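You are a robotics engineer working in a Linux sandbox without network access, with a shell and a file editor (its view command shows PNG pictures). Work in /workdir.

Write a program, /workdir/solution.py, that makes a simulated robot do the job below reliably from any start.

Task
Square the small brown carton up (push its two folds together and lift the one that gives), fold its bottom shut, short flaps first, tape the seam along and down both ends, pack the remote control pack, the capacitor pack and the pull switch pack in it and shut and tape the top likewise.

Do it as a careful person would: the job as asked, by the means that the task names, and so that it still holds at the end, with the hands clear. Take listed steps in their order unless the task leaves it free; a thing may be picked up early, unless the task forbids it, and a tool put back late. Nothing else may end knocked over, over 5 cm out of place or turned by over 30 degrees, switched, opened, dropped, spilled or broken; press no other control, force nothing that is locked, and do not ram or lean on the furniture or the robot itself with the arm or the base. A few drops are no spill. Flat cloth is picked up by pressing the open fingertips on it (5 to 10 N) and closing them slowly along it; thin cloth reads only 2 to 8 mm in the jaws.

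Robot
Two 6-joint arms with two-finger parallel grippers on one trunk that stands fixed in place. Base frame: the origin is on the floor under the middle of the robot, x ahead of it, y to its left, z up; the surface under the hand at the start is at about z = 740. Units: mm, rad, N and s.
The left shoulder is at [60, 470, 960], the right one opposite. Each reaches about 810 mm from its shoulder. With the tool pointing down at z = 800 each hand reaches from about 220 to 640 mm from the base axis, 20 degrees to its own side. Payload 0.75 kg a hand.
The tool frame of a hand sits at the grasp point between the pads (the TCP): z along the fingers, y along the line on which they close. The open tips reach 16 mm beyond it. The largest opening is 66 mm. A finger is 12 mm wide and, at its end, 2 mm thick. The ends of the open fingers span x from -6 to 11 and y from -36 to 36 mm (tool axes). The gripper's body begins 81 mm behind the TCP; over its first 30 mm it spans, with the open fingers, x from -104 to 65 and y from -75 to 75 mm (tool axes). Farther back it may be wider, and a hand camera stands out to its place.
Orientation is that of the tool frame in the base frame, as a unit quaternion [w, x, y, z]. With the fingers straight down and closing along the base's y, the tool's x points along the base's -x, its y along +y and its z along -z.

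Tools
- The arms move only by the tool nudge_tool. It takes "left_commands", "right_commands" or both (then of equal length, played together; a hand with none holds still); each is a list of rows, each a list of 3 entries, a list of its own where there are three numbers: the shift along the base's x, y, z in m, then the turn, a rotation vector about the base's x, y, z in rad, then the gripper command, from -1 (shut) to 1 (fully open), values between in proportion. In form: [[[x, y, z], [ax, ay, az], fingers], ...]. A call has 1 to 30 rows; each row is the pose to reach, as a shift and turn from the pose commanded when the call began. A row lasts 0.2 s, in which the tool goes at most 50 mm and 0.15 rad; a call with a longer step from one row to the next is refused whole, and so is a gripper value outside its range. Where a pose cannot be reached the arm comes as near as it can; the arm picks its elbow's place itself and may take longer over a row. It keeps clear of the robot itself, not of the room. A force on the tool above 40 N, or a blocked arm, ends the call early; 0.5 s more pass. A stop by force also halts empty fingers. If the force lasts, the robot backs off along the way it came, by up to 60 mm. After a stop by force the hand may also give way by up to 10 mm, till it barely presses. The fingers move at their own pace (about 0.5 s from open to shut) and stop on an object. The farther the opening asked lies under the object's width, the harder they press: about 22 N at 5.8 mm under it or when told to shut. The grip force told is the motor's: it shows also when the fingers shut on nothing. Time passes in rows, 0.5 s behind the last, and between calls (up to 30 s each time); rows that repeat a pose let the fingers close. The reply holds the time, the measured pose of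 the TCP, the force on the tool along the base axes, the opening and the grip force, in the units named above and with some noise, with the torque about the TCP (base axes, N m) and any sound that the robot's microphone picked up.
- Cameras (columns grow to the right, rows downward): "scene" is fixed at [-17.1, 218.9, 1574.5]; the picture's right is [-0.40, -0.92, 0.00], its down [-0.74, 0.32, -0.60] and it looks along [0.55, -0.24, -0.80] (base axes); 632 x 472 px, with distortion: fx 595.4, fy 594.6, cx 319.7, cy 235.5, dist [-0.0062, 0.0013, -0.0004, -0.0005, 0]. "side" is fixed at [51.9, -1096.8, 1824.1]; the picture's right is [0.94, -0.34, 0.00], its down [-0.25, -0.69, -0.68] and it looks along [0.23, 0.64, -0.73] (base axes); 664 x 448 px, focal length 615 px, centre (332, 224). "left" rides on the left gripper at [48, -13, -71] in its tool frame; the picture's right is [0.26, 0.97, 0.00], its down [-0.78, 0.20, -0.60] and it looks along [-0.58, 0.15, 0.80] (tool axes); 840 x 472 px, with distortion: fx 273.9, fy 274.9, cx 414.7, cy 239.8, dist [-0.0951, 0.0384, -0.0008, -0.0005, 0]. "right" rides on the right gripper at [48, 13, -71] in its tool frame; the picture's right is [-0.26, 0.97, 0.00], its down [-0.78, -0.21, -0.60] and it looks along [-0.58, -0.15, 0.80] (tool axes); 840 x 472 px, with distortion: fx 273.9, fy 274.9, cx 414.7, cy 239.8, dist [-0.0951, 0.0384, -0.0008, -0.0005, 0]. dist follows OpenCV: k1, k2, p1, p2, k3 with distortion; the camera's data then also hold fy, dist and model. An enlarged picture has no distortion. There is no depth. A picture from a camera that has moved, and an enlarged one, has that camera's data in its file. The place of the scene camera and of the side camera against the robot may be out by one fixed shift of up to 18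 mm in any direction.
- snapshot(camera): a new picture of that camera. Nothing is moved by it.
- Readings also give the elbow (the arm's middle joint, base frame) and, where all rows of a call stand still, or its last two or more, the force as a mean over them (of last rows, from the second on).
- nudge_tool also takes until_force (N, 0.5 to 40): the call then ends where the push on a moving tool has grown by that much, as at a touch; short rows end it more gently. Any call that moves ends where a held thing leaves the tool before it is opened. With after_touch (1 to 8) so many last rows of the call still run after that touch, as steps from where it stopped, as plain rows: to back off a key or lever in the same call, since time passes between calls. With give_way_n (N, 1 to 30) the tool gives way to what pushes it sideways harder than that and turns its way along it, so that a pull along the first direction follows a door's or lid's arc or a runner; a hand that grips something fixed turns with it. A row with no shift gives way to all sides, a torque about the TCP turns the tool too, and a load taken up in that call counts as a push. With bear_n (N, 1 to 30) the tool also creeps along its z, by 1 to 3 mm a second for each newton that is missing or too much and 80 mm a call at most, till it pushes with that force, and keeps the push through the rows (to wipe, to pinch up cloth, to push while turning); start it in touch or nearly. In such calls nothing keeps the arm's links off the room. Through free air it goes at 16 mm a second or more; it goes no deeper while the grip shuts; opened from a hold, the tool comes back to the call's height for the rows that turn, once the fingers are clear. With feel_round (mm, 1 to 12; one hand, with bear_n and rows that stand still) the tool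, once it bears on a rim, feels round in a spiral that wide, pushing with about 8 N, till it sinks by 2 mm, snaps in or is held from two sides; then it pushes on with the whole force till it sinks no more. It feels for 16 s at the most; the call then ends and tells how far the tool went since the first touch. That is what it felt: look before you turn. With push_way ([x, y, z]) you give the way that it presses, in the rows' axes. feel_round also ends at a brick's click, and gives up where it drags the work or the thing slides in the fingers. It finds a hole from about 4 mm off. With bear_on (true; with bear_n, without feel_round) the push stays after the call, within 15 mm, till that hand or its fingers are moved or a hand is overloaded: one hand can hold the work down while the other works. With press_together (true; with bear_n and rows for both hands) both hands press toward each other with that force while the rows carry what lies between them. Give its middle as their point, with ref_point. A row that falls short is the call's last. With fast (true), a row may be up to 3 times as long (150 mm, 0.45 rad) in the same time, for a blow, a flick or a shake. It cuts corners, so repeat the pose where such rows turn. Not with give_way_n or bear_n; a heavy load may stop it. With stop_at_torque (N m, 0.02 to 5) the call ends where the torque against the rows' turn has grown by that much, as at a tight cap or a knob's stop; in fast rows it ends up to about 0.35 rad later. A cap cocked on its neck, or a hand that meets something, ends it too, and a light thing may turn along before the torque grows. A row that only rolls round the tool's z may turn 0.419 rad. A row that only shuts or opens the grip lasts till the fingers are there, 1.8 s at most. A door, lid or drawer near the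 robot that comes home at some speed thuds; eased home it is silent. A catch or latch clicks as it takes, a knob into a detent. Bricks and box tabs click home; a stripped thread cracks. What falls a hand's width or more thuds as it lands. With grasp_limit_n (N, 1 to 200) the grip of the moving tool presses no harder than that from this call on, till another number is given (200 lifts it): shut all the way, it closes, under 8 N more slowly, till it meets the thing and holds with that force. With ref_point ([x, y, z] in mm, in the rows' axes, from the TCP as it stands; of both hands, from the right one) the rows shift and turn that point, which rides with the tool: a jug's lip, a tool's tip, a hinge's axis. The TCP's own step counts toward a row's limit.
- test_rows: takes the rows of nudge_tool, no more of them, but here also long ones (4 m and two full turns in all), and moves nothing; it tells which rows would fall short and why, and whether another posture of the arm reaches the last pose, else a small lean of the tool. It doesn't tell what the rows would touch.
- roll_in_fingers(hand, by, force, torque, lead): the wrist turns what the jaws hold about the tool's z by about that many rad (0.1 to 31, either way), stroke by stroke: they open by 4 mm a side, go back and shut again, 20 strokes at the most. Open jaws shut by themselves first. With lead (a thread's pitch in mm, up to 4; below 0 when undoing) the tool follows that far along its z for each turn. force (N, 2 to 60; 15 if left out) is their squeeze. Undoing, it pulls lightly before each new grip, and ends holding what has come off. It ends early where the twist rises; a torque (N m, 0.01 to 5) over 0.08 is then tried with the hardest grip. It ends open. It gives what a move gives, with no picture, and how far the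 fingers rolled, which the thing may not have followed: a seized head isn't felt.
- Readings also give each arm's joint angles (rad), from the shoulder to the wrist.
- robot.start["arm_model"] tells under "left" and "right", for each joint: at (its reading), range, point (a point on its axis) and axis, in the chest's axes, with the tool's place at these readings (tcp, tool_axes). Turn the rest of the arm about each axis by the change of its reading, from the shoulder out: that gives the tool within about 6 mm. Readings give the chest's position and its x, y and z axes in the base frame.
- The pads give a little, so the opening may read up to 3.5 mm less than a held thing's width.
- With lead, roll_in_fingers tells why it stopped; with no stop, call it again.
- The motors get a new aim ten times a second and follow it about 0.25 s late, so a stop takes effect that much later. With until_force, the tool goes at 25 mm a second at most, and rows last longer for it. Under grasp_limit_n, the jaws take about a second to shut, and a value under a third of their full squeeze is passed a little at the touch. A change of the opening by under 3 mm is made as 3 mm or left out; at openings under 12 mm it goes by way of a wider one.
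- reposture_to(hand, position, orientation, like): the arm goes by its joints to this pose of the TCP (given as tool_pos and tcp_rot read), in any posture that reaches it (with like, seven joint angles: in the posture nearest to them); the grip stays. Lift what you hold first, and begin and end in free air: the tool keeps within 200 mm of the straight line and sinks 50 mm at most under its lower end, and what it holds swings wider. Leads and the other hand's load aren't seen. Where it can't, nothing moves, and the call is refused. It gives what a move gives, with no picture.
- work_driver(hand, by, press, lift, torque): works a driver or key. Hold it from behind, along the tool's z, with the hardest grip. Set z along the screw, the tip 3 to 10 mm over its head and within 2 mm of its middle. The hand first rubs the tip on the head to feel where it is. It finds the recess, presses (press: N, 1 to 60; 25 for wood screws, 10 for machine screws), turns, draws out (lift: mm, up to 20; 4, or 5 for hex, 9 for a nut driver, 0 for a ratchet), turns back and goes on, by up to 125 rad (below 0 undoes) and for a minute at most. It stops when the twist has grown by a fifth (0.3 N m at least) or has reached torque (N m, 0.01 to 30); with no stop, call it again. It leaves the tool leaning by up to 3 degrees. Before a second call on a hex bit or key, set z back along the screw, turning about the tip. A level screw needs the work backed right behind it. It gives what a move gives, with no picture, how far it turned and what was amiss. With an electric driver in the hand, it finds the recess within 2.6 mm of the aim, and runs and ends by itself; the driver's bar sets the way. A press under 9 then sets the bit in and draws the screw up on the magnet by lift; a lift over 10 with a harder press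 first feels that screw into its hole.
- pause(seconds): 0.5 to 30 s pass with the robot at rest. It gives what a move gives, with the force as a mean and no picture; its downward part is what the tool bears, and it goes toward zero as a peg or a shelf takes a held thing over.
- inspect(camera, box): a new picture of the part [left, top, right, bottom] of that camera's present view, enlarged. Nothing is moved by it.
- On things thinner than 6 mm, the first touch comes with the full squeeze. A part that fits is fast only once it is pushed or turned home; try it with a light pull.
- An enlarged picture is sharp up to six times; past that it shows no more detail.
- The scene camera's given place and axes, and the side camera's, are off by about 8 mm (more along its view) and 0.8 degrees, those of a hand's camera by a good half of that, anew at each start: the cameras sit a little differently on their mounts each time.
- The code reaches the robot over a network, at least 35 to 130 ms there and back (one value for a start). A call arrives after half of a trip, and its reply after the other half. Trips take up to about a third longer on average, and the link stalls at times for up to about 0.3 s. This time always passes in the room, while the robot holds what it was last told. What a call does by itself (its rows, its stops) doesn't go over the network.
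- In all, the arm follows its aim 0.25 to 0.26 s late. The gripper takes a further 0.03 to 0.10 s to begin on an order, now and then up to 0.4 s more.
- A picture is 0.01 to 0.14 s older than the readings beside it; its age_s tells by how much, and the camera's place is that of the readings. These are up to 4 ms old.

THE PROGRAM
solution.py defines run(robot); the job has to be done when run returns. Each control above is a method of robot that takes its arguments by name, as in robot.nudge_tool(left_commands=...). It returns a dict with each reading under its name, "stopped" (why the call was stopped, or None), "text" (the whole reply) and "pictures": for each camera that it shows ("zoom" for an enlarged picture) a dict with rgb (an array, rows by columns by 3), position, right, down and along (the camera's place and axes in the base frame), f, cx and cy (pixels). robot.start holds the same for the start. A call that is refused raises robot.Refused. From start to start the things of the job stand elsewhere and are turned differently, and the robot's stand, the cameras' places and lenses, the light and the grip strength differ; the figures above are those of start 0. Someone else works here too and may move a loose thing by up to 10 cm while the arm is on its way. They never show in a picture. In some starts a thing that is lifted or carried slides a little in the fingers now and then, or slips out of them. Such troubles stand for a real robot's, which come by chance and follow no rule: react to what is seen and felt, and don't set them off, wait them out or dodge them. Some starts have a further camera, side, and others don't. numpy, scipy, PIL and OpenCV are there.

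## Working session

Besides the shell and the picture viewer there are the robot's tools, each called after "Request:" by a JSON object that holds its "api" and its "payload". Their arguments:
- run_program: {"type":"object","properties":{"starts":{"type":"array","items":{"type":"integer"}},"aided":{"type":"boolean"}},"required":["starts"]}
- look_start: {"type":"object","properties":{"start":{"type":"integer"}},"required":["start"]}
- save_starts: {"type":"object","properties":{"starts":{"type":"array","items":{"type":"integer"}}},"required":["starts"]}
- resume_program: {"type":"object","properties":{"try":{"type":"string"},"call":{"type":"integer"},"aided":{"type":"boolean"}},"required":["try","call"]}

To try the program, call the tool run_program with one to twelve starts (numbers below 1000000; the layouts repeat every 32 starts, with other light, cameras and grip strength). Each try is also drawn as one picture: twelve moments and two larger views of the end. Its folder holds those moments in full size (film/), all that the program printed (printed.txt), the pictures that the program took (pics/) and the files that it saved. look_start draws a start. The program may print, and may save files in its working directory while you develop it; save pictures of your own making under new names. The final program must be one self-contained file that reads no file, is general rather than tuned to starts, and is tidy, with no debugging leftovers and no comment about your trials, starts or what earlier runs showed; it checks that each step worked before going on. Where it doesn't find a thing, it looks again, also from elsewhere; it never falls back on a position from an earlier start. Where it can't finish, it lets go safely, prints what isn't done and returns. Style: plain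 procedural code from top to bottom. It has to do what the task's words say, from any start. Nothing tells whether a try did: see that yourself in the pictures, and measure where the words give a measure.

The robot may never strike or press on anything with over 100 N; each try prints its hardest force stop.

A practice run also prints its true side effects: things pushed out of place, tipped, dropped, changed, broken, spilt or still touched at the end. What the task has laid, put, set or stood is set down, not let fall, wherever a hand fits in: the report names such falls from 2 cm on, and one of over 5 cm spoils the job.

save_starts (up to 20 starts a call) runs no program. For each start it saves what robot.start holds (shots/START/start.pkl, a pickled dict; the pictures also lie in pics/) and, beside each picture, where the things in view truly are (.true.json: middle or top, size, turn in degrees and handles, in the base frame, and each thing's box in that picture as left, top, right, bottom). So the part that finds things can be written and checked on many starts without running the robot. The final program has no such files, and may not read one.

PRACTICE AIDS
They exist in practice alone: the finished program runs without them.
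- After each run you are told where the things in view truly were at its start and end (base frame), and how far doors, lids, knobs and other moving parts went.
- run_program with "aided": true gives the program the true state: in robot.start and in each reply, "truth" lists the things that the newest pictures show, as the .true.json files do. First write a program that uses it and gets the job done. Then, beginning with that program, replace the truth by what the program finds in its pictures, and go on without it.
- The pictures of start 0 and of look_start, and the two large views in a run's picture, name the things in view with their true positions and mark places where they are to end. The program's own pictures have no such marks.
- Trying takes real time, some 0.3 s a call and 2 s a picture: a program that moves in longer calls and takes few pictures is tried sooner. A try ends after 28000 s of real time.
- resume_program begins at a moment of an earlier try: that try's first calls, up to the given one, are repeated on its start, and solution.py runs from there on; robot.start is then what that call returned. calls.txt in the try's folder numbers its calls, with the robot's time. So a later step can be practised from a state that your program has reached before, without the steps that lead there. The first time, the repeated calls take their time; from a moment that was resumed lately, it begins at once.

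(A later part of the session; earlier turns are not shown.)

```bash
cd /workdir; cmp solution.py final_124.py && echo same; ls runs | grep 125_; cat tools/tapepics.py
```

```text
same
125_start183
125_start184
125_start192
125_start193
125_start194
125_start195
125_start196
125_start197
125_start198
125_start199
125_start203
125_start205
import sys, glob, json, os
import numpy as np
from PIL import Image, ImageDraw
rows = []
for run in sys.argv[2:]:
    pics = []
    for f in sorted(glob.glob(run + '/pics/*.json'), key=lambda f: int(os.path.basename(f).split('_')[0])):
        n = int(os.path.basename(f).split('_')[0])
        d = json.load(open(f))
        if n > 100 and ('left' in f or 'right' in f):
            pics.append((n, f, d))
    pairs = [(a, b) for a, b in zip(pics, pics[1:]) if 'left' in a[1] and 'right' in b[1] and b[0] - a[0] <= 4
             and all(1040 < v[2]['position'][2] < 1100 for v in (a, b)) and b[2]['position'][0] < 275]
    # last of the bottom's checks and last of the top's
    keep = [p for p, q in zip(pairs, pairs[1:] + [None]) if q is None or q[0][0] - p[0][0] > 150]
    row = Image.new('RGB', (4 * 330, 290))
    for i, (n, f, d) in enumerate([v for p in keep[-2:] for v in p]):
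        im = Image.open(f[:-5] + '.png').convert('RGB').crop((415 - 135, 20, 415 + 135, 257)).resize((330, 290), Image.LANCZOS)
        ImageDraw.Draw(im).text((3, 3), '%s %s (%d checks)' % (os.path.basename(run), os.path.basename(f)[:-5], len(pairs)), fill=(0, 255, 255))
        row.paste(im, (330 * i, 0))
    rows.append(np.array(row))
Image.fromarray(np.vstack(rows)).save(sys.argv[1])
```

```bash
cd /workdir; cat runs/125_start198/printed.txt | head -80; ls runs/125_start198/pics | wc -l; ls runs/125_start198/pics | tail -50
```

```text
While trying to pack the capacitor pack: the fingers missed the capacitor pack
While trying to pack the capacitor pack: the capacitor pack is not to be seen
While trying to pack the capacitor pack: the capacitor pack is not to be seen
While trying to pack the capacitor pack: the capacitor pack is not to be seen
While trying to pack the capacitor pack: the capacitor pack is not to be seen
While trying to pack the capacitor pack: the capacitor pack is not to be seen
While trying to pack the capacitor pack: the capacitor pack is not to be seen
While trying to pack the capacitor pack: the capacitor pack is not to be seen
While trying to pack the capacitor pack: the fingers came down on the capacitor pack
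Stopped: could not pack the capacitor pack. Not done: pack the three packs, shut and tape its top.
366
692_left.json
692_left.png
694_left.json
694_left.png
696_left.json
696_left.png
705_left.json
705_left.png
707_right.json
707_right.png
709_right.json
709_right.png
711_right.json
711_right.png
713_right.json
713_right.png
715_right.json
715_right.png
718_left.json
718_left.png
720_left.json
720_left.png
722_left.json
722_left.png
724_left.json
724_left.png
734_left.json
734_left.png
736_right.json
736_right.png
738_right.json
738_right.png
740_right.json
740_right.png
742_right.json
742_right.png
744_right.json
744_right.png
747_left.json
747_left.png
749_left.json
749_left.png
751_left.json
751_left.png
756_right.json
756_right.png
767_left.json
767_left.png
769_right.json
769_right.png
```

```bash
cd /workdir; python tools/tapepics.py /tmp/t1.png runs/125_start183 runs/125_start184 runs/125_start192 runs/125_start193; python tools/tapepics.py /tmp/t2.png runs/125_start194 runs/125_start195 runs/125_start196 runs/125_start197; python tools/tapepics.py /tmp/t3.png runs/125_start199 runs/125_start203 runs/125_start205
```

```text
(no output)
```

View /tmp/t1.png

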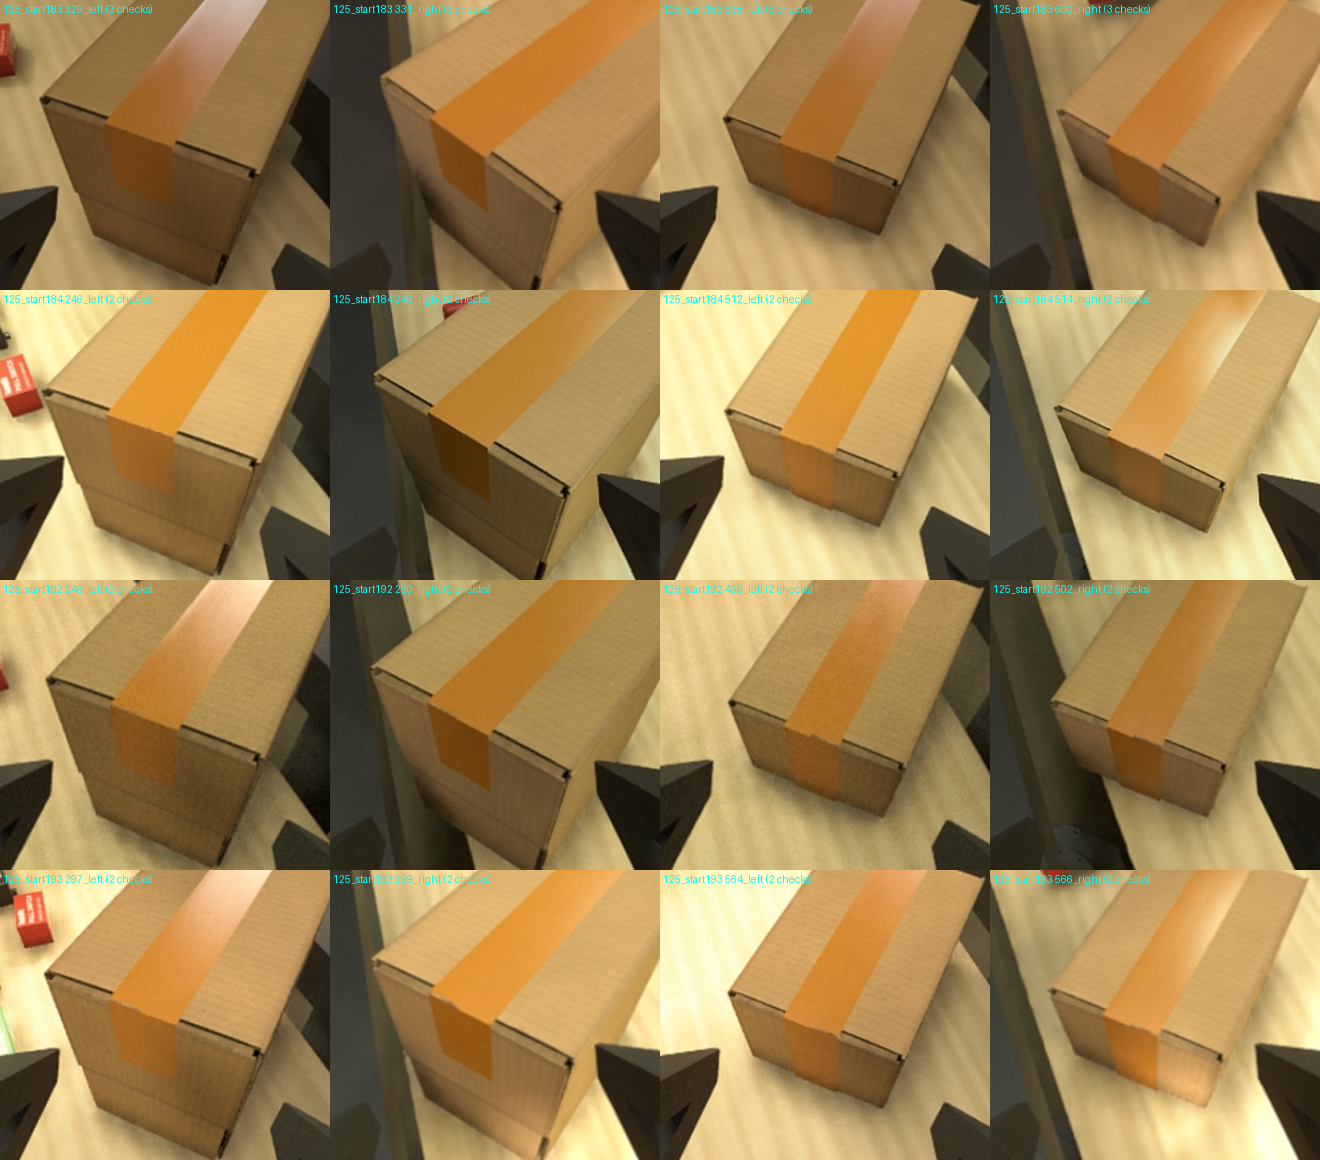

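View /tmp/t2.png

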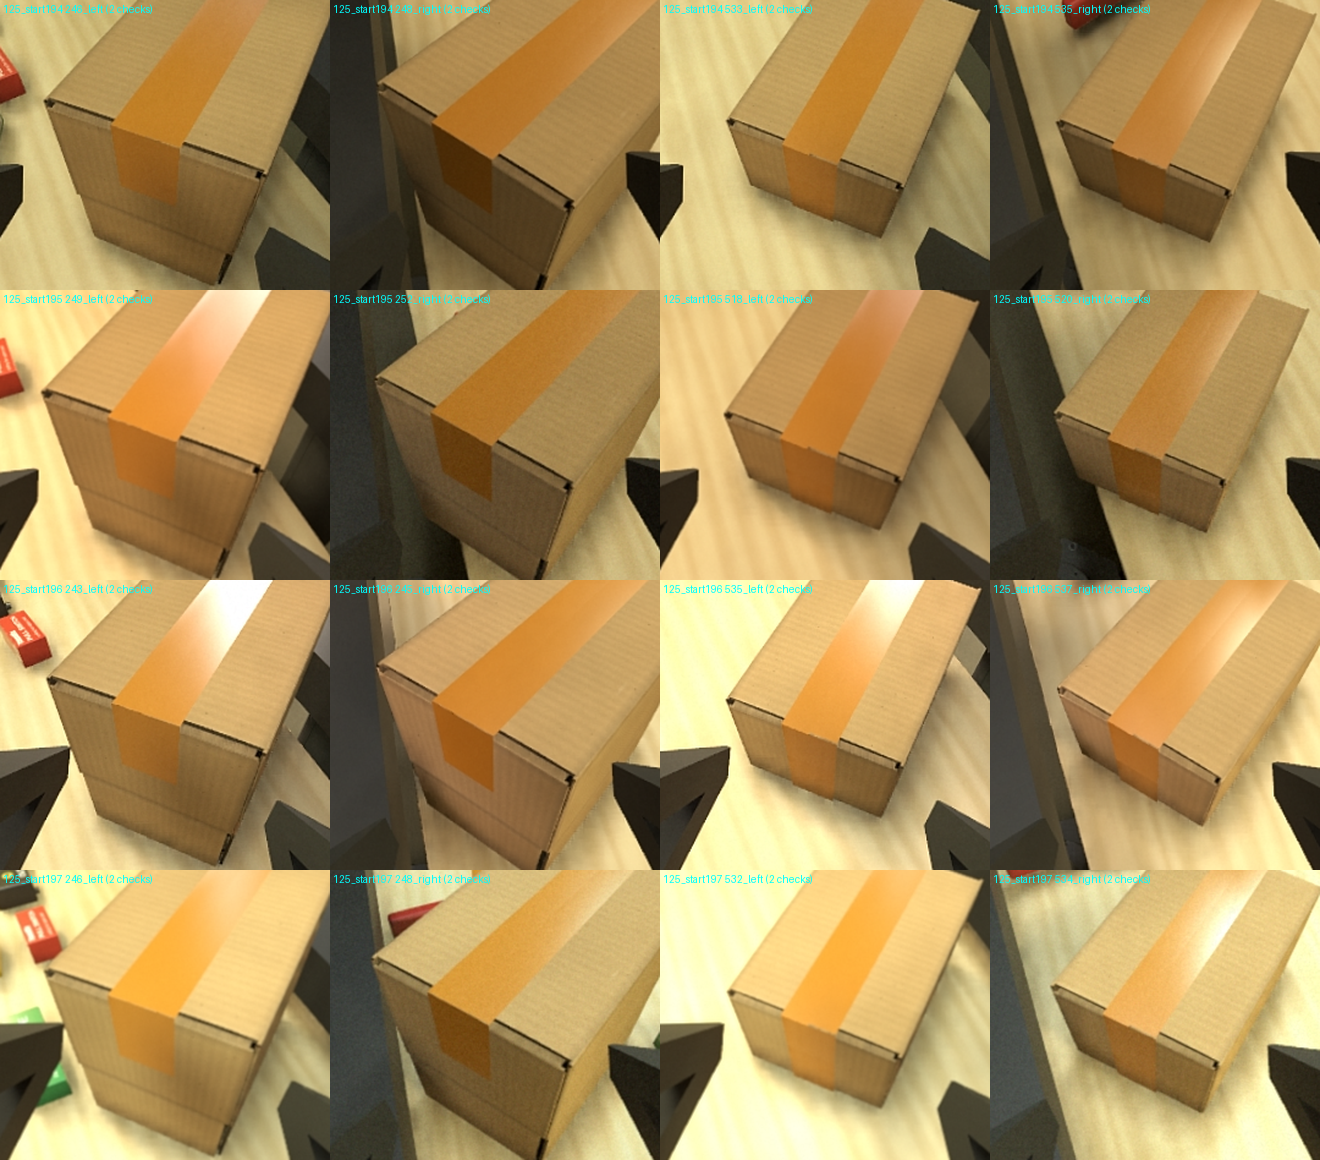

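View /tmp/t3.png

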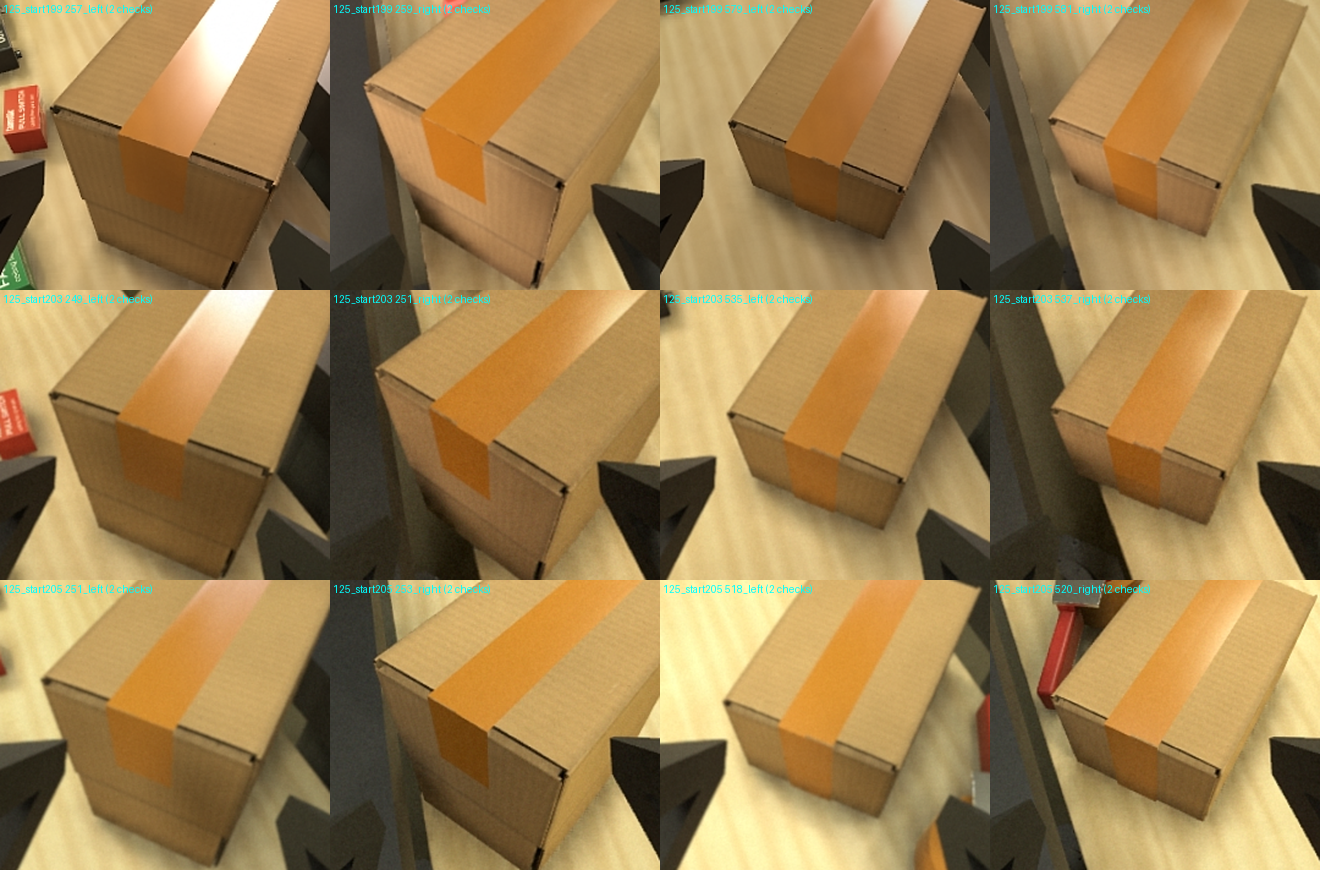

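```bash
cd /workdir
grep -n "def " src/p2_vision.py src/p4_tape.py | head -80; ls runs/125_start198/pics/*.png | awk -F/ '{print $NF}' | sort -n | awk -F_ '$1>330' | tr '\n' ' '
```

```text
src/p2_vision.py:11:def project(view, points):
src/p2_vision.py:21:def sample(image, pixels):
src/p2_vision.py:29:def camera_pose(h, read, offset, mount):
src/p2_vision.py:34:def finger_points(sign, opening):
src/p2_vision.py:42:def paint(image, view, points, value):
src/p2_vision.py:50:def robot_mask(view):
src/p2_vision.py:66:def view_of(name, picture):
src/p2_vision.py:83:def snapshot(name):
src/p2_vision.py:87:def feature(view, colour, blur=1.0):
src/p2_vision.py:104:def moved(shape, R, about, to):
src/p2_vision.py:109:def piece_points(shape, pieces):
src/p2_vision.py:114:def outline(view, shape, length=22):
src/p2_vision.py:140:def piece_pixels(view, shape, pieces):
src/p2_vision.py:148:def edge_profiles(view, shape, pieces, colour, reach, loose):
src/p2_vision.py:165:def find_edges(view, shape, pieces, colour, reach, loose):
src/p2_vision.py:179:def misses(edges, shape):
src/p2_vision.py:184:def solve(all_edges, model, start, prior, spread, tolerance):
src/p2_vision.py:186:    def residuals(x):
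src/p2_vision.py:195:def refine(views, model, prior, spread, colour, reaches, pieces=outline, loose=0):
src/p2_vision.py:206:def search(views, shape, about, colour, span, swing_by, step=8):
src/p2_vision.py:235:def carton_blocks(square, flaps):
src/p2_vision.py:253:def carton_at(x, y, yaw, square=90, flaps=(0, 0, 0, 0), standing=False, other_end=0):
src/p2_vision.py:266:def carton_like(carton, fit):
src/p2_vision.py:270:def support(views, carton, reach, hinge=None):
src/p2_vision.py:282:def best_flap(views, carton, flap, angles, likely):
src/p2_vision.py:290:def altered(carton, where, value):
src/p2_vision.py:296:def fit_carton(views, guesses):
src/p2_vision.py:298:    def refined(carton, reaches):
src/p2_vision.py:331:def blocks(*parts):
src/p2_vision.py:337:def disc(x, y, radius, *heights):
src/p2_vision.py:358:def size_of(name, place):
src/p2_vision.py:362:def gun_frame(place):
src/p2_vision.py:367:def thing_at(name, place, whole=False):
src/p2_vision.py:376:def coloured_spots(views, name, middle, span):
src/p2_vision.py:389:def standing_out(views, name, place):
src/p2_vision.py:402:def fit_outline(name, views, place, searches, reaches, length, loose=0):
src/p2_vision.py:404:    def rim(view, shape):
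src/p2_vision.py:408:    def model(x, view=None):
src/p2_vision.py:417:def fit_gun(views, guess, span, swing_by):
src/p2_vision.py:424:def gun_tones(view):
src/p2_vision.py:426:    def beyond(colour, level, gain):
src/p2_vision.py:438:def fit_fallen_gun(views, guess, span):
src/p2_vision.py:440:    def merit(place):
src/p2_vision.py:451:    def climbed(place, steps, trials):
src/p2_vision.py:457:    def shown(marks, place, shifts):
src/p2_vision.py:479:def fit_pack(name, views, guess, span, rests=PACK_RESTS):
src/p2_vision.py:481:    def merit(fit):
src/p2_vision.py:494:def shows_pack(view, carton, name):
src/p2_vision.py:499:def taped_points(views, carton, points):
src/p2_vision.py:506:def table_edge(views):
src/p2_vision.py:522:def finger_outline(view, shape):
src/p2_vision.py:532:def shaken(shape, x, view):
src/p2_vision.py:537:def fit_mount(h, views):
src/p2_vision.py:556:def flat_carton(x):
src/p2_vision.py:560:def sight_flat_carton(view, guess, rough):
src/p2_vision.py:571:def fit_offsets(sightings, guess):
src/p2_vision.py:573:    def model(x, view):
src/p2_vision.py:587:def place_views(views):
src/p2_vision.py:593:def calibrate_from(views, guess):
src/p4_tape.py:11:def gun_in_hand(swung, grasp):
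src/p4_tape.py:17:def carry_gun(middle, axes):
src/p4_tape.py:22:def gun_pose(roller, way, forward_by, cant=0):
src/p4_tape.py:31:def gun_grasp(place, up=0):
src/p4_tape.py:38:def held_gun_outline(view, shape):
src/p4_tape.py:46:def see_gun_in_hand():
src/p4_tape.py:48:    def hanging(x):
src/p4_tape.py:53:    def model(x, view):
src/p4_tape.py:57:    def fit(guess):
src/p4_tape.py:67:def lies_on_plate(place):
src/p4_tape.py:71:def take_gun():
src/p4_tape.py:103:def put_gun_back():
src/p4_tape.py:105:    def handle(angle, up=0):
src/p4_tape.py:129:def gun_is_home():
src/p4_tape.py:141:def slide_gun(place, others):
src/p4_tape.py:143:    def room_to_fall(side):
src/p4_tape.py:148:    def merit(R):
src/p4_tape.py:172:def fetch_gun(carton, attempt):
src/p4_tape.py:178:    def raising(grasp, share, up=0):
src/p4_tape.py:185:    def trailing(grasp, by, up=3):
src/p4_tape.py:190:    def ways(grasp):
342_left.png 345_right.png 361_left.png 364_right.png 369_right.png 383_left.png 386_right.png 388_right.png 404_left.png 407_right.png 411_right.png 415_right.png 417_right.png 419_right.png 422_right.png 425_left.png 428_right.png 430_right.png 432_right.png 434_right.png 437_left.png 442_right.png 446_right.png 448_right.png 451_right.png 453_right.png 456_left.png 472_left.png 475_right.png 477_right.png 480_right.png 482_right.png 484_right.png 487_left.png 489_left.png 501_right.png 503_right.png 506_right.png 508_right.png 511_left.png 513_left.png 516_right.png 518_right.png 520_right.png 522_right.png 525_left.png 538_right.png 540_right.png 542_right.png 544_right.png 547_left.png 549_left.png 551_left.png 553_left.png 562_left.png 564_right.png 566_right.png 568_right.png 570_right.png 572_right.png 575_left.png 578_left.png 580_left.png 582_left.png 591_left.png 593_right.png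 595_right.png 597_right.png 599_right.png 601_right.png 604_left.png 606_left.png 608_left.png 610_left.png 619_left.png 621_right.png 623_right.png 625_right.png 628_right.png 630_right.png 633_left.png 635_left.png 637_left.png 639_left.png 648_left.png 650_right.png 652_right.png 654_right.png 656_right.png 658_right.png 661_left.png 663_left.png 665_left.png 667_left.png 676_left.png 679_right.png 681_right.png 683_right.png 685_right.png 687_right.png 690_left.png 692_left.png 694_left.png 696_left.png 705_left.png 707_right.png 709_right.png 711_right.png 713_right.png 715_right.png 718_left.png 720_left.png 722_left.png 724_left.png 734_left.png 736_right.png 738_right.png 740_right.png 742_right.png 744_right.png 747_left.png 749_left.png 751_left.png 756_right.png 767_left.png 769_right.png 
```

```bash
cd /workdir; wc -l src/p*.py; grep -n "capacitor\|PACK" src/p*.py
```

```text
  352 src/p1_base.py
  604 src/p2_vision.py
  436 src/p3_steps.py
  533 src/p4_tape.py
  162 src/p5_job.py
 2087 total
src/p2_vision.py:322:GUN, RED_PACK = 'tape gun', 'pull switch pack'
src/p2_vision.py:323:PACKS = {'remote control pack': V(125, 50, 30), 'capacitor pack': V(75, 52, 38), 'pull switch pack': V(85, 46, 34)}
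src/p2_vision.py:324:COLOURS = {'remote control pack': V(-.6, .5, .1), 'capacitor pack': V(.1, .4, -.5),
src/p2_vision.py:326:FLAT, ON_SIDE, ON_END = PACK_RESTS = 0, 1, 2
src/p2_vision.py:327:PACK_TONE = .1       # by which a pack's colour stands out at the least
src/p2_vision.py:359:    return PACKS[name][{FLAT: [0, 1, 2], ON_SIDE: [0, 2, 1], ON_END: [1, 2, 0]}[place[3]]]
src/p2_vision.py:385:    peaks = np.flatnonzero((tones > PACK_TONE) & (tones == cv2.dilate(tones, np.ones((15, 15), np.uint8))))
src/p2_vision.py:431:    packs = [(thing_at(name, place), RED) for name, place in STATE['things'].items() if name == RED_PACK]
src/p2_vision.py:479:def fit_pack(name, views, guess, span, rests=PACK_RESTS):
src/p2_vision.py:485:    spots = coloured_spots(views, name, V(*guess[:2], TABLE + PACKS[name][2] - 8), (span + 70, span + 70))
src/p2_vision.py:486:    searches = (PACKS[name][0] / 2, 90, 6), (14, 14, 4), (4, 6, 2)
src/p3_steps.py:49:    for name in (GUN, *PACKS):
src/p4_tape.py:359:PACKING = {'remote control pack': (25, -32, 14), 'capacitor pack': (60, 33, 11), 'pull switch pack': (-37, 33, 11)}
src/p4_tape.py:373:    along, across, _ = PACKING[name]
src/p4_tape.py:376:    return carton['middle'] + t * (along - off - 6) + carton['across'] * across + Z * .75 * (PACKS[name][2] - 38), R
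src/p4_tape.py:382:    offs = {'remote control pack': (10, 22, 34), 'capacitor pack': (12,), 'pull switch pack': (-20,)}[name]
src/p4_tape.py:430:    set_grip(h, -1, 2, grasp_limit_n=PACKING[name][2])
src/p5_job.py:131:    for name in PACKS:
```

```bash
cd /workdir; sed -n 1,230p src/p2_vision.py
```

```text
# ---------------------------------------------------------------- pictures
# A colour is a weighting of log R, G and B that is greater on a thing than round it.

LIGHT, BROWN = V(1, 1, 1) / 3, V(2, -1, -1)
CORNERS = grid((-1, 1), (-1, 1), (-1, 1))
HAND_PARTS = [(V(-12, 0, -90), V(32, 80, 18)), (V(-8, 0, -150), V(36, 38, 50)), (V(-80, 0, -120), V(40, 26, 32)),
              (V(38, 0, -78), V(24, 24, 14))]


def project(view, points):
    fx, fy, cx, cy, k1, k2, p1, p2 = view['lens']
    x, y, z = np.moveaxis((points - view['position']) @ view['axes'], -1, 0)
    x, y = x / np.maximum(z, 1), y / np.maximum(z, 1)
    r2 = np.minimum(x * x + y * y, 4.5)
    bend = 1 + k1 * r2 + k2 * r2 * r2
    return np.stack([cx + fx * (x * bend + 2 * p1 * x * y + p2 * (r2 + 2 * x * x)),
                     cy + fy * (y * bend + p1 * (r2 + 2 * y * y) + 2 * p2 * x * y)], -1)


def sample(image, pixels):
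    """The image's values at these pixels; nan outside it."""
    flat = pixels.reshape(-1, 2).astype(np.float32)
    rows = np.vstack([flat, np.zeros((512 - len(flat) % 512, 2), np.float32)]).reshape(-1, 512, 2)
    values = cv2.remap(image, rows, None, cv2.INTER_LINEAR, borderValue=np.nan)
    return values.ravel()[:len(flat)].reshape(pixels.shape[:-1])


def camera_pose(h, read, offset, mount):
    p, R = tool(h, read + offset)
    return p + R @ mount[0], R @ mount[1]


def finger_points(sign, opening):
    """Points, in tool axes, that span the blade and the root of a finger."""
    blade = [(x, sign * (opening / 2 + y), 17 - d) for d in np.linspace(0, 70, 8)
             for x in (-2 - .36 * d, 8.5 + .2 * d) for y in (.1 * d - 1, 3.5 + .42 * d)]
    root = grid(np.linspace(-30, 22, 5), sign * (opening / 2 + np.linspace(7, 36, 4)), np.linspace(-75, -36, 5))
    return [np.array(blade), root]


def paint(image, view, points, value):
    """Fills what these points span in a view."""
    points = points[(points - view['position']) @ view['axes'][:, 2] > 8]
    if len(points) > 2:
        pixels = project(view, points).clip(-4000, 4000).round().astype(np.int32)
        cv2.fillConvexPoly(image, cv2.convexHull(pixels), value)


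def robot_mask(view):
    """Where the arms hide the room in a picture."""
    mask = np.zeros(view['rgb'].shape[:2], np.uint8)
    for h, arm in ARM.items():
        parts = finger_points(1, arm['opening']) + finger_points(-1, arm['opening'])
        links = []
        if h != view['name']:
            parts = parts + [middle + CORNERS * half for middle, half in HAND_PARTS]
            shoulder, _, elbow, wrist = forward(h, arm['read'] + arm['offset'])[3][:4]
            links = [np.vstack([a + (b - a) * u + CORNERS * 42 for u in np.linspace(0, 1, 6)])
                     for a, b in ((shoulder, elbow), (elbow, wrist))]
        for points in [arm['p'] + part @ arm['R'].T for part in parts] + links:
            paint(mask, view, points, 1)
    return cv2.dilate(mask, np.ones((7, 7), np.uint8)) > 0


def view_of(name, picture):
    """A picture with its camera where, as far as is known, it truly is."""
    axes = np.column_stack([picture[k] for k in ('right', 'down', 'along')])
    view = dict(name=name, rgb=picture['rgb'], position=V(*picture['position']), axes=axes, features={},
                lens=(picture['f'], picture.get('fy', picture['f']), picture['cx'], picture['cy'],
                      *picture.get('dist', (0, 0, 0, 0))[:4]))
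    if name in HANDS:
        arm = ARM[name]
        if 'told_mount' not in arm:
            arm['mount'] = arm['told_mount'] = (view['position'] - arm['p']) @ arm['R'], arm['R'].T @ axes
        R = axes @ arm['told_mount'][1].T
        view['read'] = inverse_near(name, view['position'] - R @ arm['told_mount'][0], R, arm['read'])
        view['position'], view['axes'] = camera_pose(name, view['read'], arm['offset'], arm['mount'])
    view['hidden'] = robot_mask(view)
    return view


def snapshot(name):
    return view_of(name, call('snapshot', camera=name)['pictures'][name])


def feature(view, colour, blur=1.0):
    """How much of a colour each pixel has; nan where the robot hides it."""
    key = (*colour, blur)
    if key not in view['features']:
        image = np.log(view['rgb'] + np.float32(12)) @ np.float32(colour)
        view['features'][key] = np.where(view['hidden'], np.float32('nan'), cv2.GaussianBlur(image, (0, 0), blur))
    return view['features'][key]


# ---------------------------------------------------------------- fitting shapes to edges
# A shape is a set of blocks: (middles, axes, half sizes). Its outline in a view is a set of short
# pieces: (block, [start, end, a point toward the inside] in its axes, whether the room lies behind).

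EDGE_SIDES = np.array([np.insert(side, k, 0) for k in range(3) for side in grid((-1, 1), (-1, 1))])
EDGE_WAYS = 1 - np.abs(EDGE_SIDES)


def moved(shape, R, about, to):
    middles, axes, halves = shape
    return to + (middles - about) @ R.T, R @ axes, halves


def piece_points(shape, pieces):
    block, local = pieces[:2]
    return shape[0][block, None] + local @ shape[1][block].transpose(0, 2, 1)


def outline(view, shape, length=22):
    middles, axes, halves = shape
    eyes = np.einsum('nij,ni->nj', axes, view['position'] - middles)
    on_rim = np.sum(EDGE_SIDES * eyes[:, None] > halves[:, None], 2) == 1
    block, edge = np.nonzero(on_rim & (halves @ EDGE_WAYS.T > 4))
    way, middle = EDGE_WAYS[edge], EDGE_SIDES[edge] * halves[block]
    inward = np.cross(way, eyes[block] - middle)
    inward *= (-np.sign(np.sum(inward * middle, 1)) / norm(inward, axis=1))[:, None]
    half = np.sum(way * halves[block], 1) - 2
    count = np.maximum(1, np.round(2 * half / length)).astype(int)
    k = np.repeat(np.arange(len(count)), count)
    cuts = (np.arange(len(k)) - (np.cumsum(count) - count)[k])[:, None] + (0, 1, .5)
    local = middle[k, None] + ((2 * cuts / count[k, None] - 1) * half[k, None])[..., None] * way[k, None]
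    local[:, 2] += inward[k]
    block = block[k]
    start, end, inside = piece_points(shape, (block, local)).transpose(1, 0, 2)
    rays = start + end - inside - view['position']
    distance = norm(rays, axis=1)
    steps = np.einsum('nij,mi->mnj', axes, rays / distance[:, None]) + 1e-9
    t0, t1 = (-halves - eyes) / steps, (halves - eyes) / steps
    enter, leave = np.minimum(t0, t1).max(2), np.maximum(t0, t1).min(2)
    behind = np.where((enter < leave) & (leave > 0), enter, np.inf).min(1) - distance
    seen = behind > 4.5
    return block[seen], local[seen], np.isinf(behind[seen])


def piece_pixels(view, shape, pieces):
    """Both ends of each piece in the picture, and its normal toward the inside."""
    start, end, inside = project(view, piece_points(shape, pieces)).transpose(1, 0, 2)
    normal = (end - start)[:, ::-1] * (1, -1)
    normal *= np.sign(np.sum(normal * (inside - (start + end) / 2), 1))[:, None]
    return start, end, normal / (norm(normal, axis=1)[:, None] + 1e-9)


def edge_profiles(view, shape, pieces, colour, reach, loose):
    """How strong a step lies at each half pixel across each piece.

    Against the room that is a step into the colour; one in brightness alone counts by the share `loose`.
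    """
    start, end, normal = piece_pixels(view, shape, pieces)
    across = np.arange(-reach - 1.5, reach + 1.6, .5)
    along = start[:, None] + (end - start)[:, None] * np.linspace(0, 1, 8)[:, None]
    pixels = along[:, None] + (across[:, None] * normal[:, None])[:, :, None]
    tone, light = (sample(feature(view, c), pixels).mean(2) for c in (colour, LIGHT))
    tone, light = tone[:, 6:] - tone[:, :-6], light[:, 6:] - light[:, :-6]
    tone = np.maximum(tone + np.minimum(tone, loose * np.abs(light)).clip(0), loose * np.abs(light) - .03)
    strength = np.where(pieces[2][:, None], tone, np.maximum(light, -.6 * light))
    strength[norm(end - start, axis=1) < 4] = np.nan
    return across[3:-3], strength, (start + end) / 2, normal


def find_edges(view, shape, pieces, colour, reach, loose):
    """The picture's edges within `reach` pixels of the pieces, and how many pieces were in sight."""
    across, strength, middle, normal = edge_profiles(view, shape, pieces, colour, reach + 1, loose)
    in_sight = np.isfinite(strength[:, len(across) // 2])
    before, here, after = strength[:, :-2], strength[:, 1:-1], strength[:, 2:]
    peaks = np.where((here >= before) & (here > after) & (here > .08), here, 0)
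    rank = np.tanh(peaks / .3) * np.exp(-.5 * (across[1:-1] / reach) ** 2)
    found = np.flatnonzero(in_sight & (rank.max(1) > 0))
    at = found, rank[found].argmax(1)
    offset = across[1:-1][at[1]] + .25 * (after[at] - before[at]) / (2 * here[at] - before[at] - after[at])
    return dict(view=view, pieces=tuple(part[found] for part in pieces), normal=normal[found], in_sight=in_sight.sum(),
                pixel=middle[found] + offset[:, None] * normal[found], weight=np.tanh(here[at] / .25))


def misses(edges, shape):
    middles = piece_points(shape, edges['pieces'])[:, :2].mean(1)
    return np.sum((project(edges['view'], middles) - edges['pixel']) * edges['normal'], 1)


def solve(all_edges, model, start, prior, spread, tolerance):
    """The parameters for which model(parameters, view) lies on the edges found; stray ones count little."""
    def residuals(x):
        parts = [(x - prior) / spread]
        for edges in all_edges:
            miss = misses(edges, model(x, edges['view'])) / tolerance
            parts.append(edges['weight'] * miss / (1 + miss * miss) ** .4)
        return np.concatenate(parts)
    return least_squares(residuals, start, x_scale=spread, ftol=1e-3, max_nfev=15).x


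def refine(views, model, prior, spread, colour, reaches, pieces=outline, loose=0):
    """Fits a model to ever nearer edges. Gives its parameters and the share of its outline that is met."""
    x = prior
    for reach in reaches:
        shapes = [(view, model(x, view)) for view in views]
        all_edges = [find_edges(view, shape, pieces(view, shape), colour, reach, loose) for view, shape in shapes]
        x = solve(all_edges, model, x, prior, spread, reach / 2.5)
    met = sum(np.sum(np.abs(misses(edges, model(x, edges['view']))) < 2.5) for edges in all_edges)
    return x, met / (sum(edges['in_sight'] for edges in all_edges) + 4), all_edges


def search(views, shape, about, colour, span, swing_by, step=8):
    """The shift (x, y) and turn on the table that lay a shape's outline best on its colour's borders."""
    shifts = grid(*[np.arange(-(span // step), span // step + 1) * step] * 2, [0])
    size = norm((shape[0] - about)[:, :2], axis=1).max() + shape[2].max()
    turns = np.linspace(-swing_by, swing_by, 1 + 2 * int(np.ceil(np.radians(swing_by) * size / step / 1.5)))
    scores = np.zeros((len(turns), len(shifts)))
    for view in views:
        blur = step * view['lens'][0] / norm(about - view['position']) / 2.5
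        image = feature(view, colour, round(max(1, blur)))
        for row, by in zip(scores, turns):
            turned = moved(shape, rz(by), about, about)
            pieces = outline(view, turned, 30)
            start, end, inside = piece_points(turned, pieces)[pieces[2]].transpose(1, 0, 2)
            middle = (start + end) / 2
            inner, outer = (sample(image, project(view, middle + (inside - middle) * d + shifts[:, None]))
                            for d in (.8 * step, -.8 * step))
            row += np.nansum(np.tanh((inner - outer) / .12), 1)
    best = np.unravel_index(scores.argmax(), scores.shape)
    return V(*shifts[best[1]][:2], turns[best[0]])


# ---------------------------------------------------------------- the carton
# Its axes: u along the long walls, v across, w along the tube. `square` is the angle at its folds.
# Flaps go round from a long one, at the +w end first; 0 is in line with the wall, 90 is shut.
```

```bash
cd /workdir; sed -n 320,505p src/p2_vision.py
```

```text
# The gun's axes: along its handle to the nose, to the side that the roll is on, along the roll's axle.

GUN, RED_PACK = 'tape gun', 'pull switch pack'
PACKS = {'remote control pack': V(125, 50, 30), 'capacitor pack': V(75, 52, 38), 'pull switch pack': V(85, 46, 34)}
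COLOURS = {'remote control pack': V(-.6, .5, .1), 'capacitor pack': V(.1, .4, -.5),
           'pull switch pack': V(.6, -.75, .15), GUN: V(.6, -.35, -.25)}
FLAT, ON_SIDE, ON_END = PACK_RESTS = 0, 1, 2
PACK_TONE = .1       # by which a pack's colour stands out at the least
FARTHEST = 740       # the x beyond which no hand gets to a pack


def blocks(*parts):
    """A shape from (middle, turn about z, half sizes) of each block."""
    middles, turns, halves = zip(*parts)
    return np.array(middles, float), np.array([rz(by) for by in turns]), np.array(halves, float)


def disc(x, y, radius, *heights):
    return np.array([V(x, y, z) + heading(by) * radius for z in heights for by in range(0, 360, 20)])


GUN_HANDLE = ((-88, -16.5, 0), 0, (65, 10, 15))
GUN_BULK = blocks(GUN_HANDLE, ((112, -34, 0), 0, (42, 29, 29)),
                  *[((35, 9, 0), by, (54, 23, 29)) for by in range(0, 180, 45)])
HANDLE_AND_ROLL = blocks(GUN_HANDLE, *[((35, 9, 0), by, (53.3, 14.3, 24)) for by in range(0, 180, 30)])
RED, TAPE, STEEL = 1, 2, 3
# Handle, roll, both ends of its core, the tape down to the roller, and the side plate:
# the points that span each, a point that tells which hides which, and its colour.
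GUN_PARTS = [(grid((-153, -23), (-26.5, -6.5), (-15, 15)), V(-88, -16.5, 0), RED),
             (disc(35, 9, 54, -24, 24), V(35, 9, 0), TAPE),
             (disc(35, 9, 37, 26), V(35, 9, 26), RED), (disc(35, 9, 37, -24), V(35, 9, -24), RED),
             (np.vstack([grid([86], [25], (-24, 24)), disc(139.5, -47.5, 12, -24, 24)]), V(110, -15, 0), TAPE),
             (np.c_[[(-38, 25), (68, 25), (148, -46), (141, -55), (-38, -31)], [-29] * 5], V(35, 9, -29), STEEL)]
GUN_HULL = np.vstack([points for points, _, _ in GUN_PARTS])
# How it can rest (roll, pitch): on its plate, as it should, with the plate on top, and three ways on edge.
GUN_RESTS = [(0, 0), (178, -3), (-90, 49), (-90, -20), (90, -6)]


def size_of(name, place):
    return PACKS[name][{FLAT: [0, 1, 2], ON_SIDE: [0, 2, 1], ON_END: [1, 2, 0]}[place[3]]]


def gun_frame(place):
    axes = rz(place[2]) @ ry(place[4]) @ turn(X, place[3])
    return V(*place[:2], TABLE - (GUN_HULL @ axes[2]).min()), axes


def thing_at(name, place, whole=False):
    """The shape on the table of a pack at (x, y, yaw, how it rests) or the gun at (x, y, yaw, roll, pitch)."""
    if name == GUN:
        middle, axes = gun_frame(place)
        return moved(GUN_BULK if whole else HANDLE_AND_ROLL, axes, O, middle)
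    half = size_of(name, place) / 2
    return blocks((V(*place[:2], TABLE + half[2]), place[2], half))


def coloured_spots(views, name, middle, span):
    """The spots within `span` (x, y) of a point at which most views show a pack's colour, the strongest first."""
    axes = [np.arange(-half, half + 1, 4) for half in span]
    points = middle + grid(*axes, [0])
    tones = np.array([sample(feature(view, COLOURS[name]), project(view, points)) for view in views])
    count = np.isfinite(tones).sum(0)
    tones = np.sort(tones - np.median(np.r_[0, tones[np.isfinite(tones)]]), 0)[(count - 1) // 2, range(len(points))]
    tones = np.where(count >= min(2, len(views)), tones, 0).reshape(len(axes[0]), -1)
    tones = cv2.GaussianBlur(tones, (0, 0), 3.5, borderType=cv2.BORDER_CONSTANT)
    peaks = np.flatnonzero((tones > PACK_TONE) & (tones == cv2.dilate(tones, np.ones((15, 15), np.uint8))))
    return points[peaks[np.argsort(-tones.ravel()[peaks])]]


def standing_out(views, name, place):
    """By how much more of its colour most views show on a pack at that place than round it."""
    middle, axes, half = (part[0] for part in thing_at(name, place))
    inside = grid(*[(-.8, -.3, .3, .8)] * 3) * half
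    around = np.array([heading(by) * (half + 25) - Z * half for by in range(0, 360, 10)])
    steps = []
    for view in views:
        on, off = (sample(feature(view, COLOURS[name]), project(view, middle + at @ axes.T)) for at in (inside, around))
        if np.isfinite(on).mean() > .6 and np.isfinite(off).any():
            steps.append(np.nanpercentile(on, 85) - np.nanmedian(off))
    return sorted(steps)[(len(steps) - 1) // 2] if steps else 0


def fit_outline(name, views, place, searches, reaches, length, loose=0):
    """The place of a thing after searches (span, swing, step) round it, and the share of its outline that is met."""
    def rim(view, shape):
        pieces = outline(view, shape, length)
        return tuple(part[pieces[2]] for part in pieces)

    def model(x, view=None):
        return thing_at(name, (*x, *place[3:]))
    x = V(*place[:3])
    for span, swing_by, step in searches:
        x += search(views, model(x), V(*x[:2], TABLE), COLOURS[name], span, swing_by, step)
    x, met, _ = refine(views, model, x, V(5, 5, 5), COLOURS[name], reaches, rim, loose)
    return V(*x, *place[3:]), met


def fit_gun(views, guess, span, swing_by):
    """Where the gun lies on its plate, sought that far round a guess; None if the views do not show it so."""
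    searches = (span, swing_by, 10), (min(span, 42), 14, 7), (12, 8, 4)
    place, met = fit_outline(GUN, views, (*guess[:3], 0, 0), searches, (5, 3), 22)
    return place if met > .42 else None


def gun_tones(view):
    """How much, from -1 to 1, each pixel speaks for each of the gun's colours; those of known things do not."""
    def beyond(colour, level, gain):
        image = feature(view, colour)
        return np.nan_to_num(np.tanh(gain * (image - np.nanmedian(image[::16, ::16]) - level)))
    red = beyond(V(1, -1.5, .5), .38, 8)
    tones = np.array([0 * red, red, .55 * np.minimum(beyond(V(1, -1, 0), .13, 15), -red), .35 * beyond(Z - X, .08, 8)])
    packs = [(thing_at(name, place), RED) for name, place in STATE['things'].items() if name == RED_PACK]
    for shape, colour in [(STATE['carton']['shape'], TAPE), *packs]:
        for middle, axes, half in zip(*shape):
            paint(tones[colour], view, middle + CORNERS * (half + 6) @ axes.T, 0)
    return tones


def fit_fallen_gun(views, guess, span):
    """The gun's place, however it rests or leans, that far round a guess; None if the views do not show it."""
    def merit(place):
        middle, axes = gun_frame(place)
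        total = 0
        for view, tone in zip(views, tones):
            painted = np.zeros(tone.shape[1:], np.uint8)
            for points, _, colour in sorted(GUN_PARTS, key=lambda p: -norm(middle + axes @ p[1] - view['position'])):
                paint(painted, view, middle + points @ axes.T, colour)
            at = np.flatnonzero(painted > 0)
            total += tone.reshape(4, -1)[painted.ravel()[at], at].sum()
        return total / len(views) / 3000

    def climbed(place, steps, trials):
        free = len(steps)
        options = dict(initial_simplex=place[:free] + np.vstack([np.zeros(free), np.diag(steps)]), maxfev=trials)
        best = minimize(lambda x: -merit((*x, *place[free:])), place[:free], method='Nelder-Mead', options=options)
        return -best.fun, V(*best.x, *place[free:])

    def shown(marks, place, shifts):
        middle, axes = gun_frame(place)
        points, images = middle + marks[0] @ axes.T + shifts[:, None], marks[1]
        return np.nan_to_num([sample(image, project(view, points)) for view, image in zip(views, images)]).mean((0, 2))
    tones, shifts, fits = [gun_tones(view) for view in views], grid(*[np.arange(-span, span + 1, 10)] * 2, [0]), []
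    handle = grid(range(-145, -40, 20), [-16.5], [0]), [tone[RED] for tone in tones]
    head = np.c_[(5, 35, 65, 35, 120), (9, 42, 9, -20, -30), [0] * 5], [tone[RED:].max(0) for tone in tones]
    for rest in GUN_RESTS:
        places = [(*guess[:2], yaw, *rest) for yaw in range(0, 360, 9)]
        scores = np.array([shown(handle, place, shifts) + shown(head, place, shifts) for place in places])
        for _ in range(2):
            turned, at = np.unravel_index(scores.argmax(), scores.shape)
            fits.append(climbed(V(*guess[:2] + shifts[at, :2], 9 * turned, *rest), (20, 20, 10), 50))
            scores[np.arange(turned - 9, turned + 10) % 40] = -np.inf
    fits = sorted(fits, key=lambda fit: -fit[0])[:3]
    fits = [climbed(place, (6, 6, 3), 40) for _, place in fits]
    leaning = [climbed(climbed(place, (15, 15, 8, 15, 15), 120)[1], (6, 6, 3, 6, 6), 80) for _, place in fits]
    fits += [(.88 * value, place) for value, place in leaning if -35 < place[4] < 65]
    best, place = max(fits, key=lambda fit: fit[0])
    return place if best > .35 and shown(handle, place, O[None])[0] > .2 else None


def fit_pack(name, views, guess, span, rests=PACK_RESTS):
    """Where a pack lies, sought at a guess and at the spots of its colour that far round it; None if not shown."""
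    def merit(fit):
        place, met = fit
        doubt = .15 * (place[3] != guess[3]) + norm(place[:2] - guess[:2]) / (span + 70) / 10 + (place[0] > FARTHEST)
        return met * min(standing_out(views, name, place) / .15, 1) - doubt
    spots = coloured_spots(views, name, V(*guess[:2], TABLE + PACKS[name][2] - 8), (span + 70, span + 70))
    searches = (PACKS[name][0] / 2, 90, 6), (14, 14, 4), (4, 6, 2)
    starts = [((*spot[:2], guess[2], rest), searches) for spot in spots[spots[:, 0] < FARTHEST][:3] for rest in rests]
    starts += [(guess, searches[1:]), (guess, ())]
    reaches = (9, 5, 3) if len(views) == 1 else (5, 3)
    best = max((fit_outline(name, views, *start, reaches, 14, .4) for start in starts), key=merit)
    return best[0] if merit(best) > .3 else None


def shows_pack(view, carton, name):
    """Whether the pack's colour shows inside the open carton, which stands across before the robot."""
    return len(coloured_spots([view], name, carton['middle'] - Z * 12, (64, 100))) > 0


def taped_points(views, carton, points):
    """At which of these points of the shut carton's middle line a view shows the tape."""
    across = points[:, None] + V(-6, 6, -54, 54)[:, None] * carton['across']
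    tones = np.array([sample(feature(view, BROWN), project(view, across)) for view in views])
    return np.any(tones[..., :2].min(2) - np.fmin(tones[..., 2], tones[..., 3]) > .25, 0)
```

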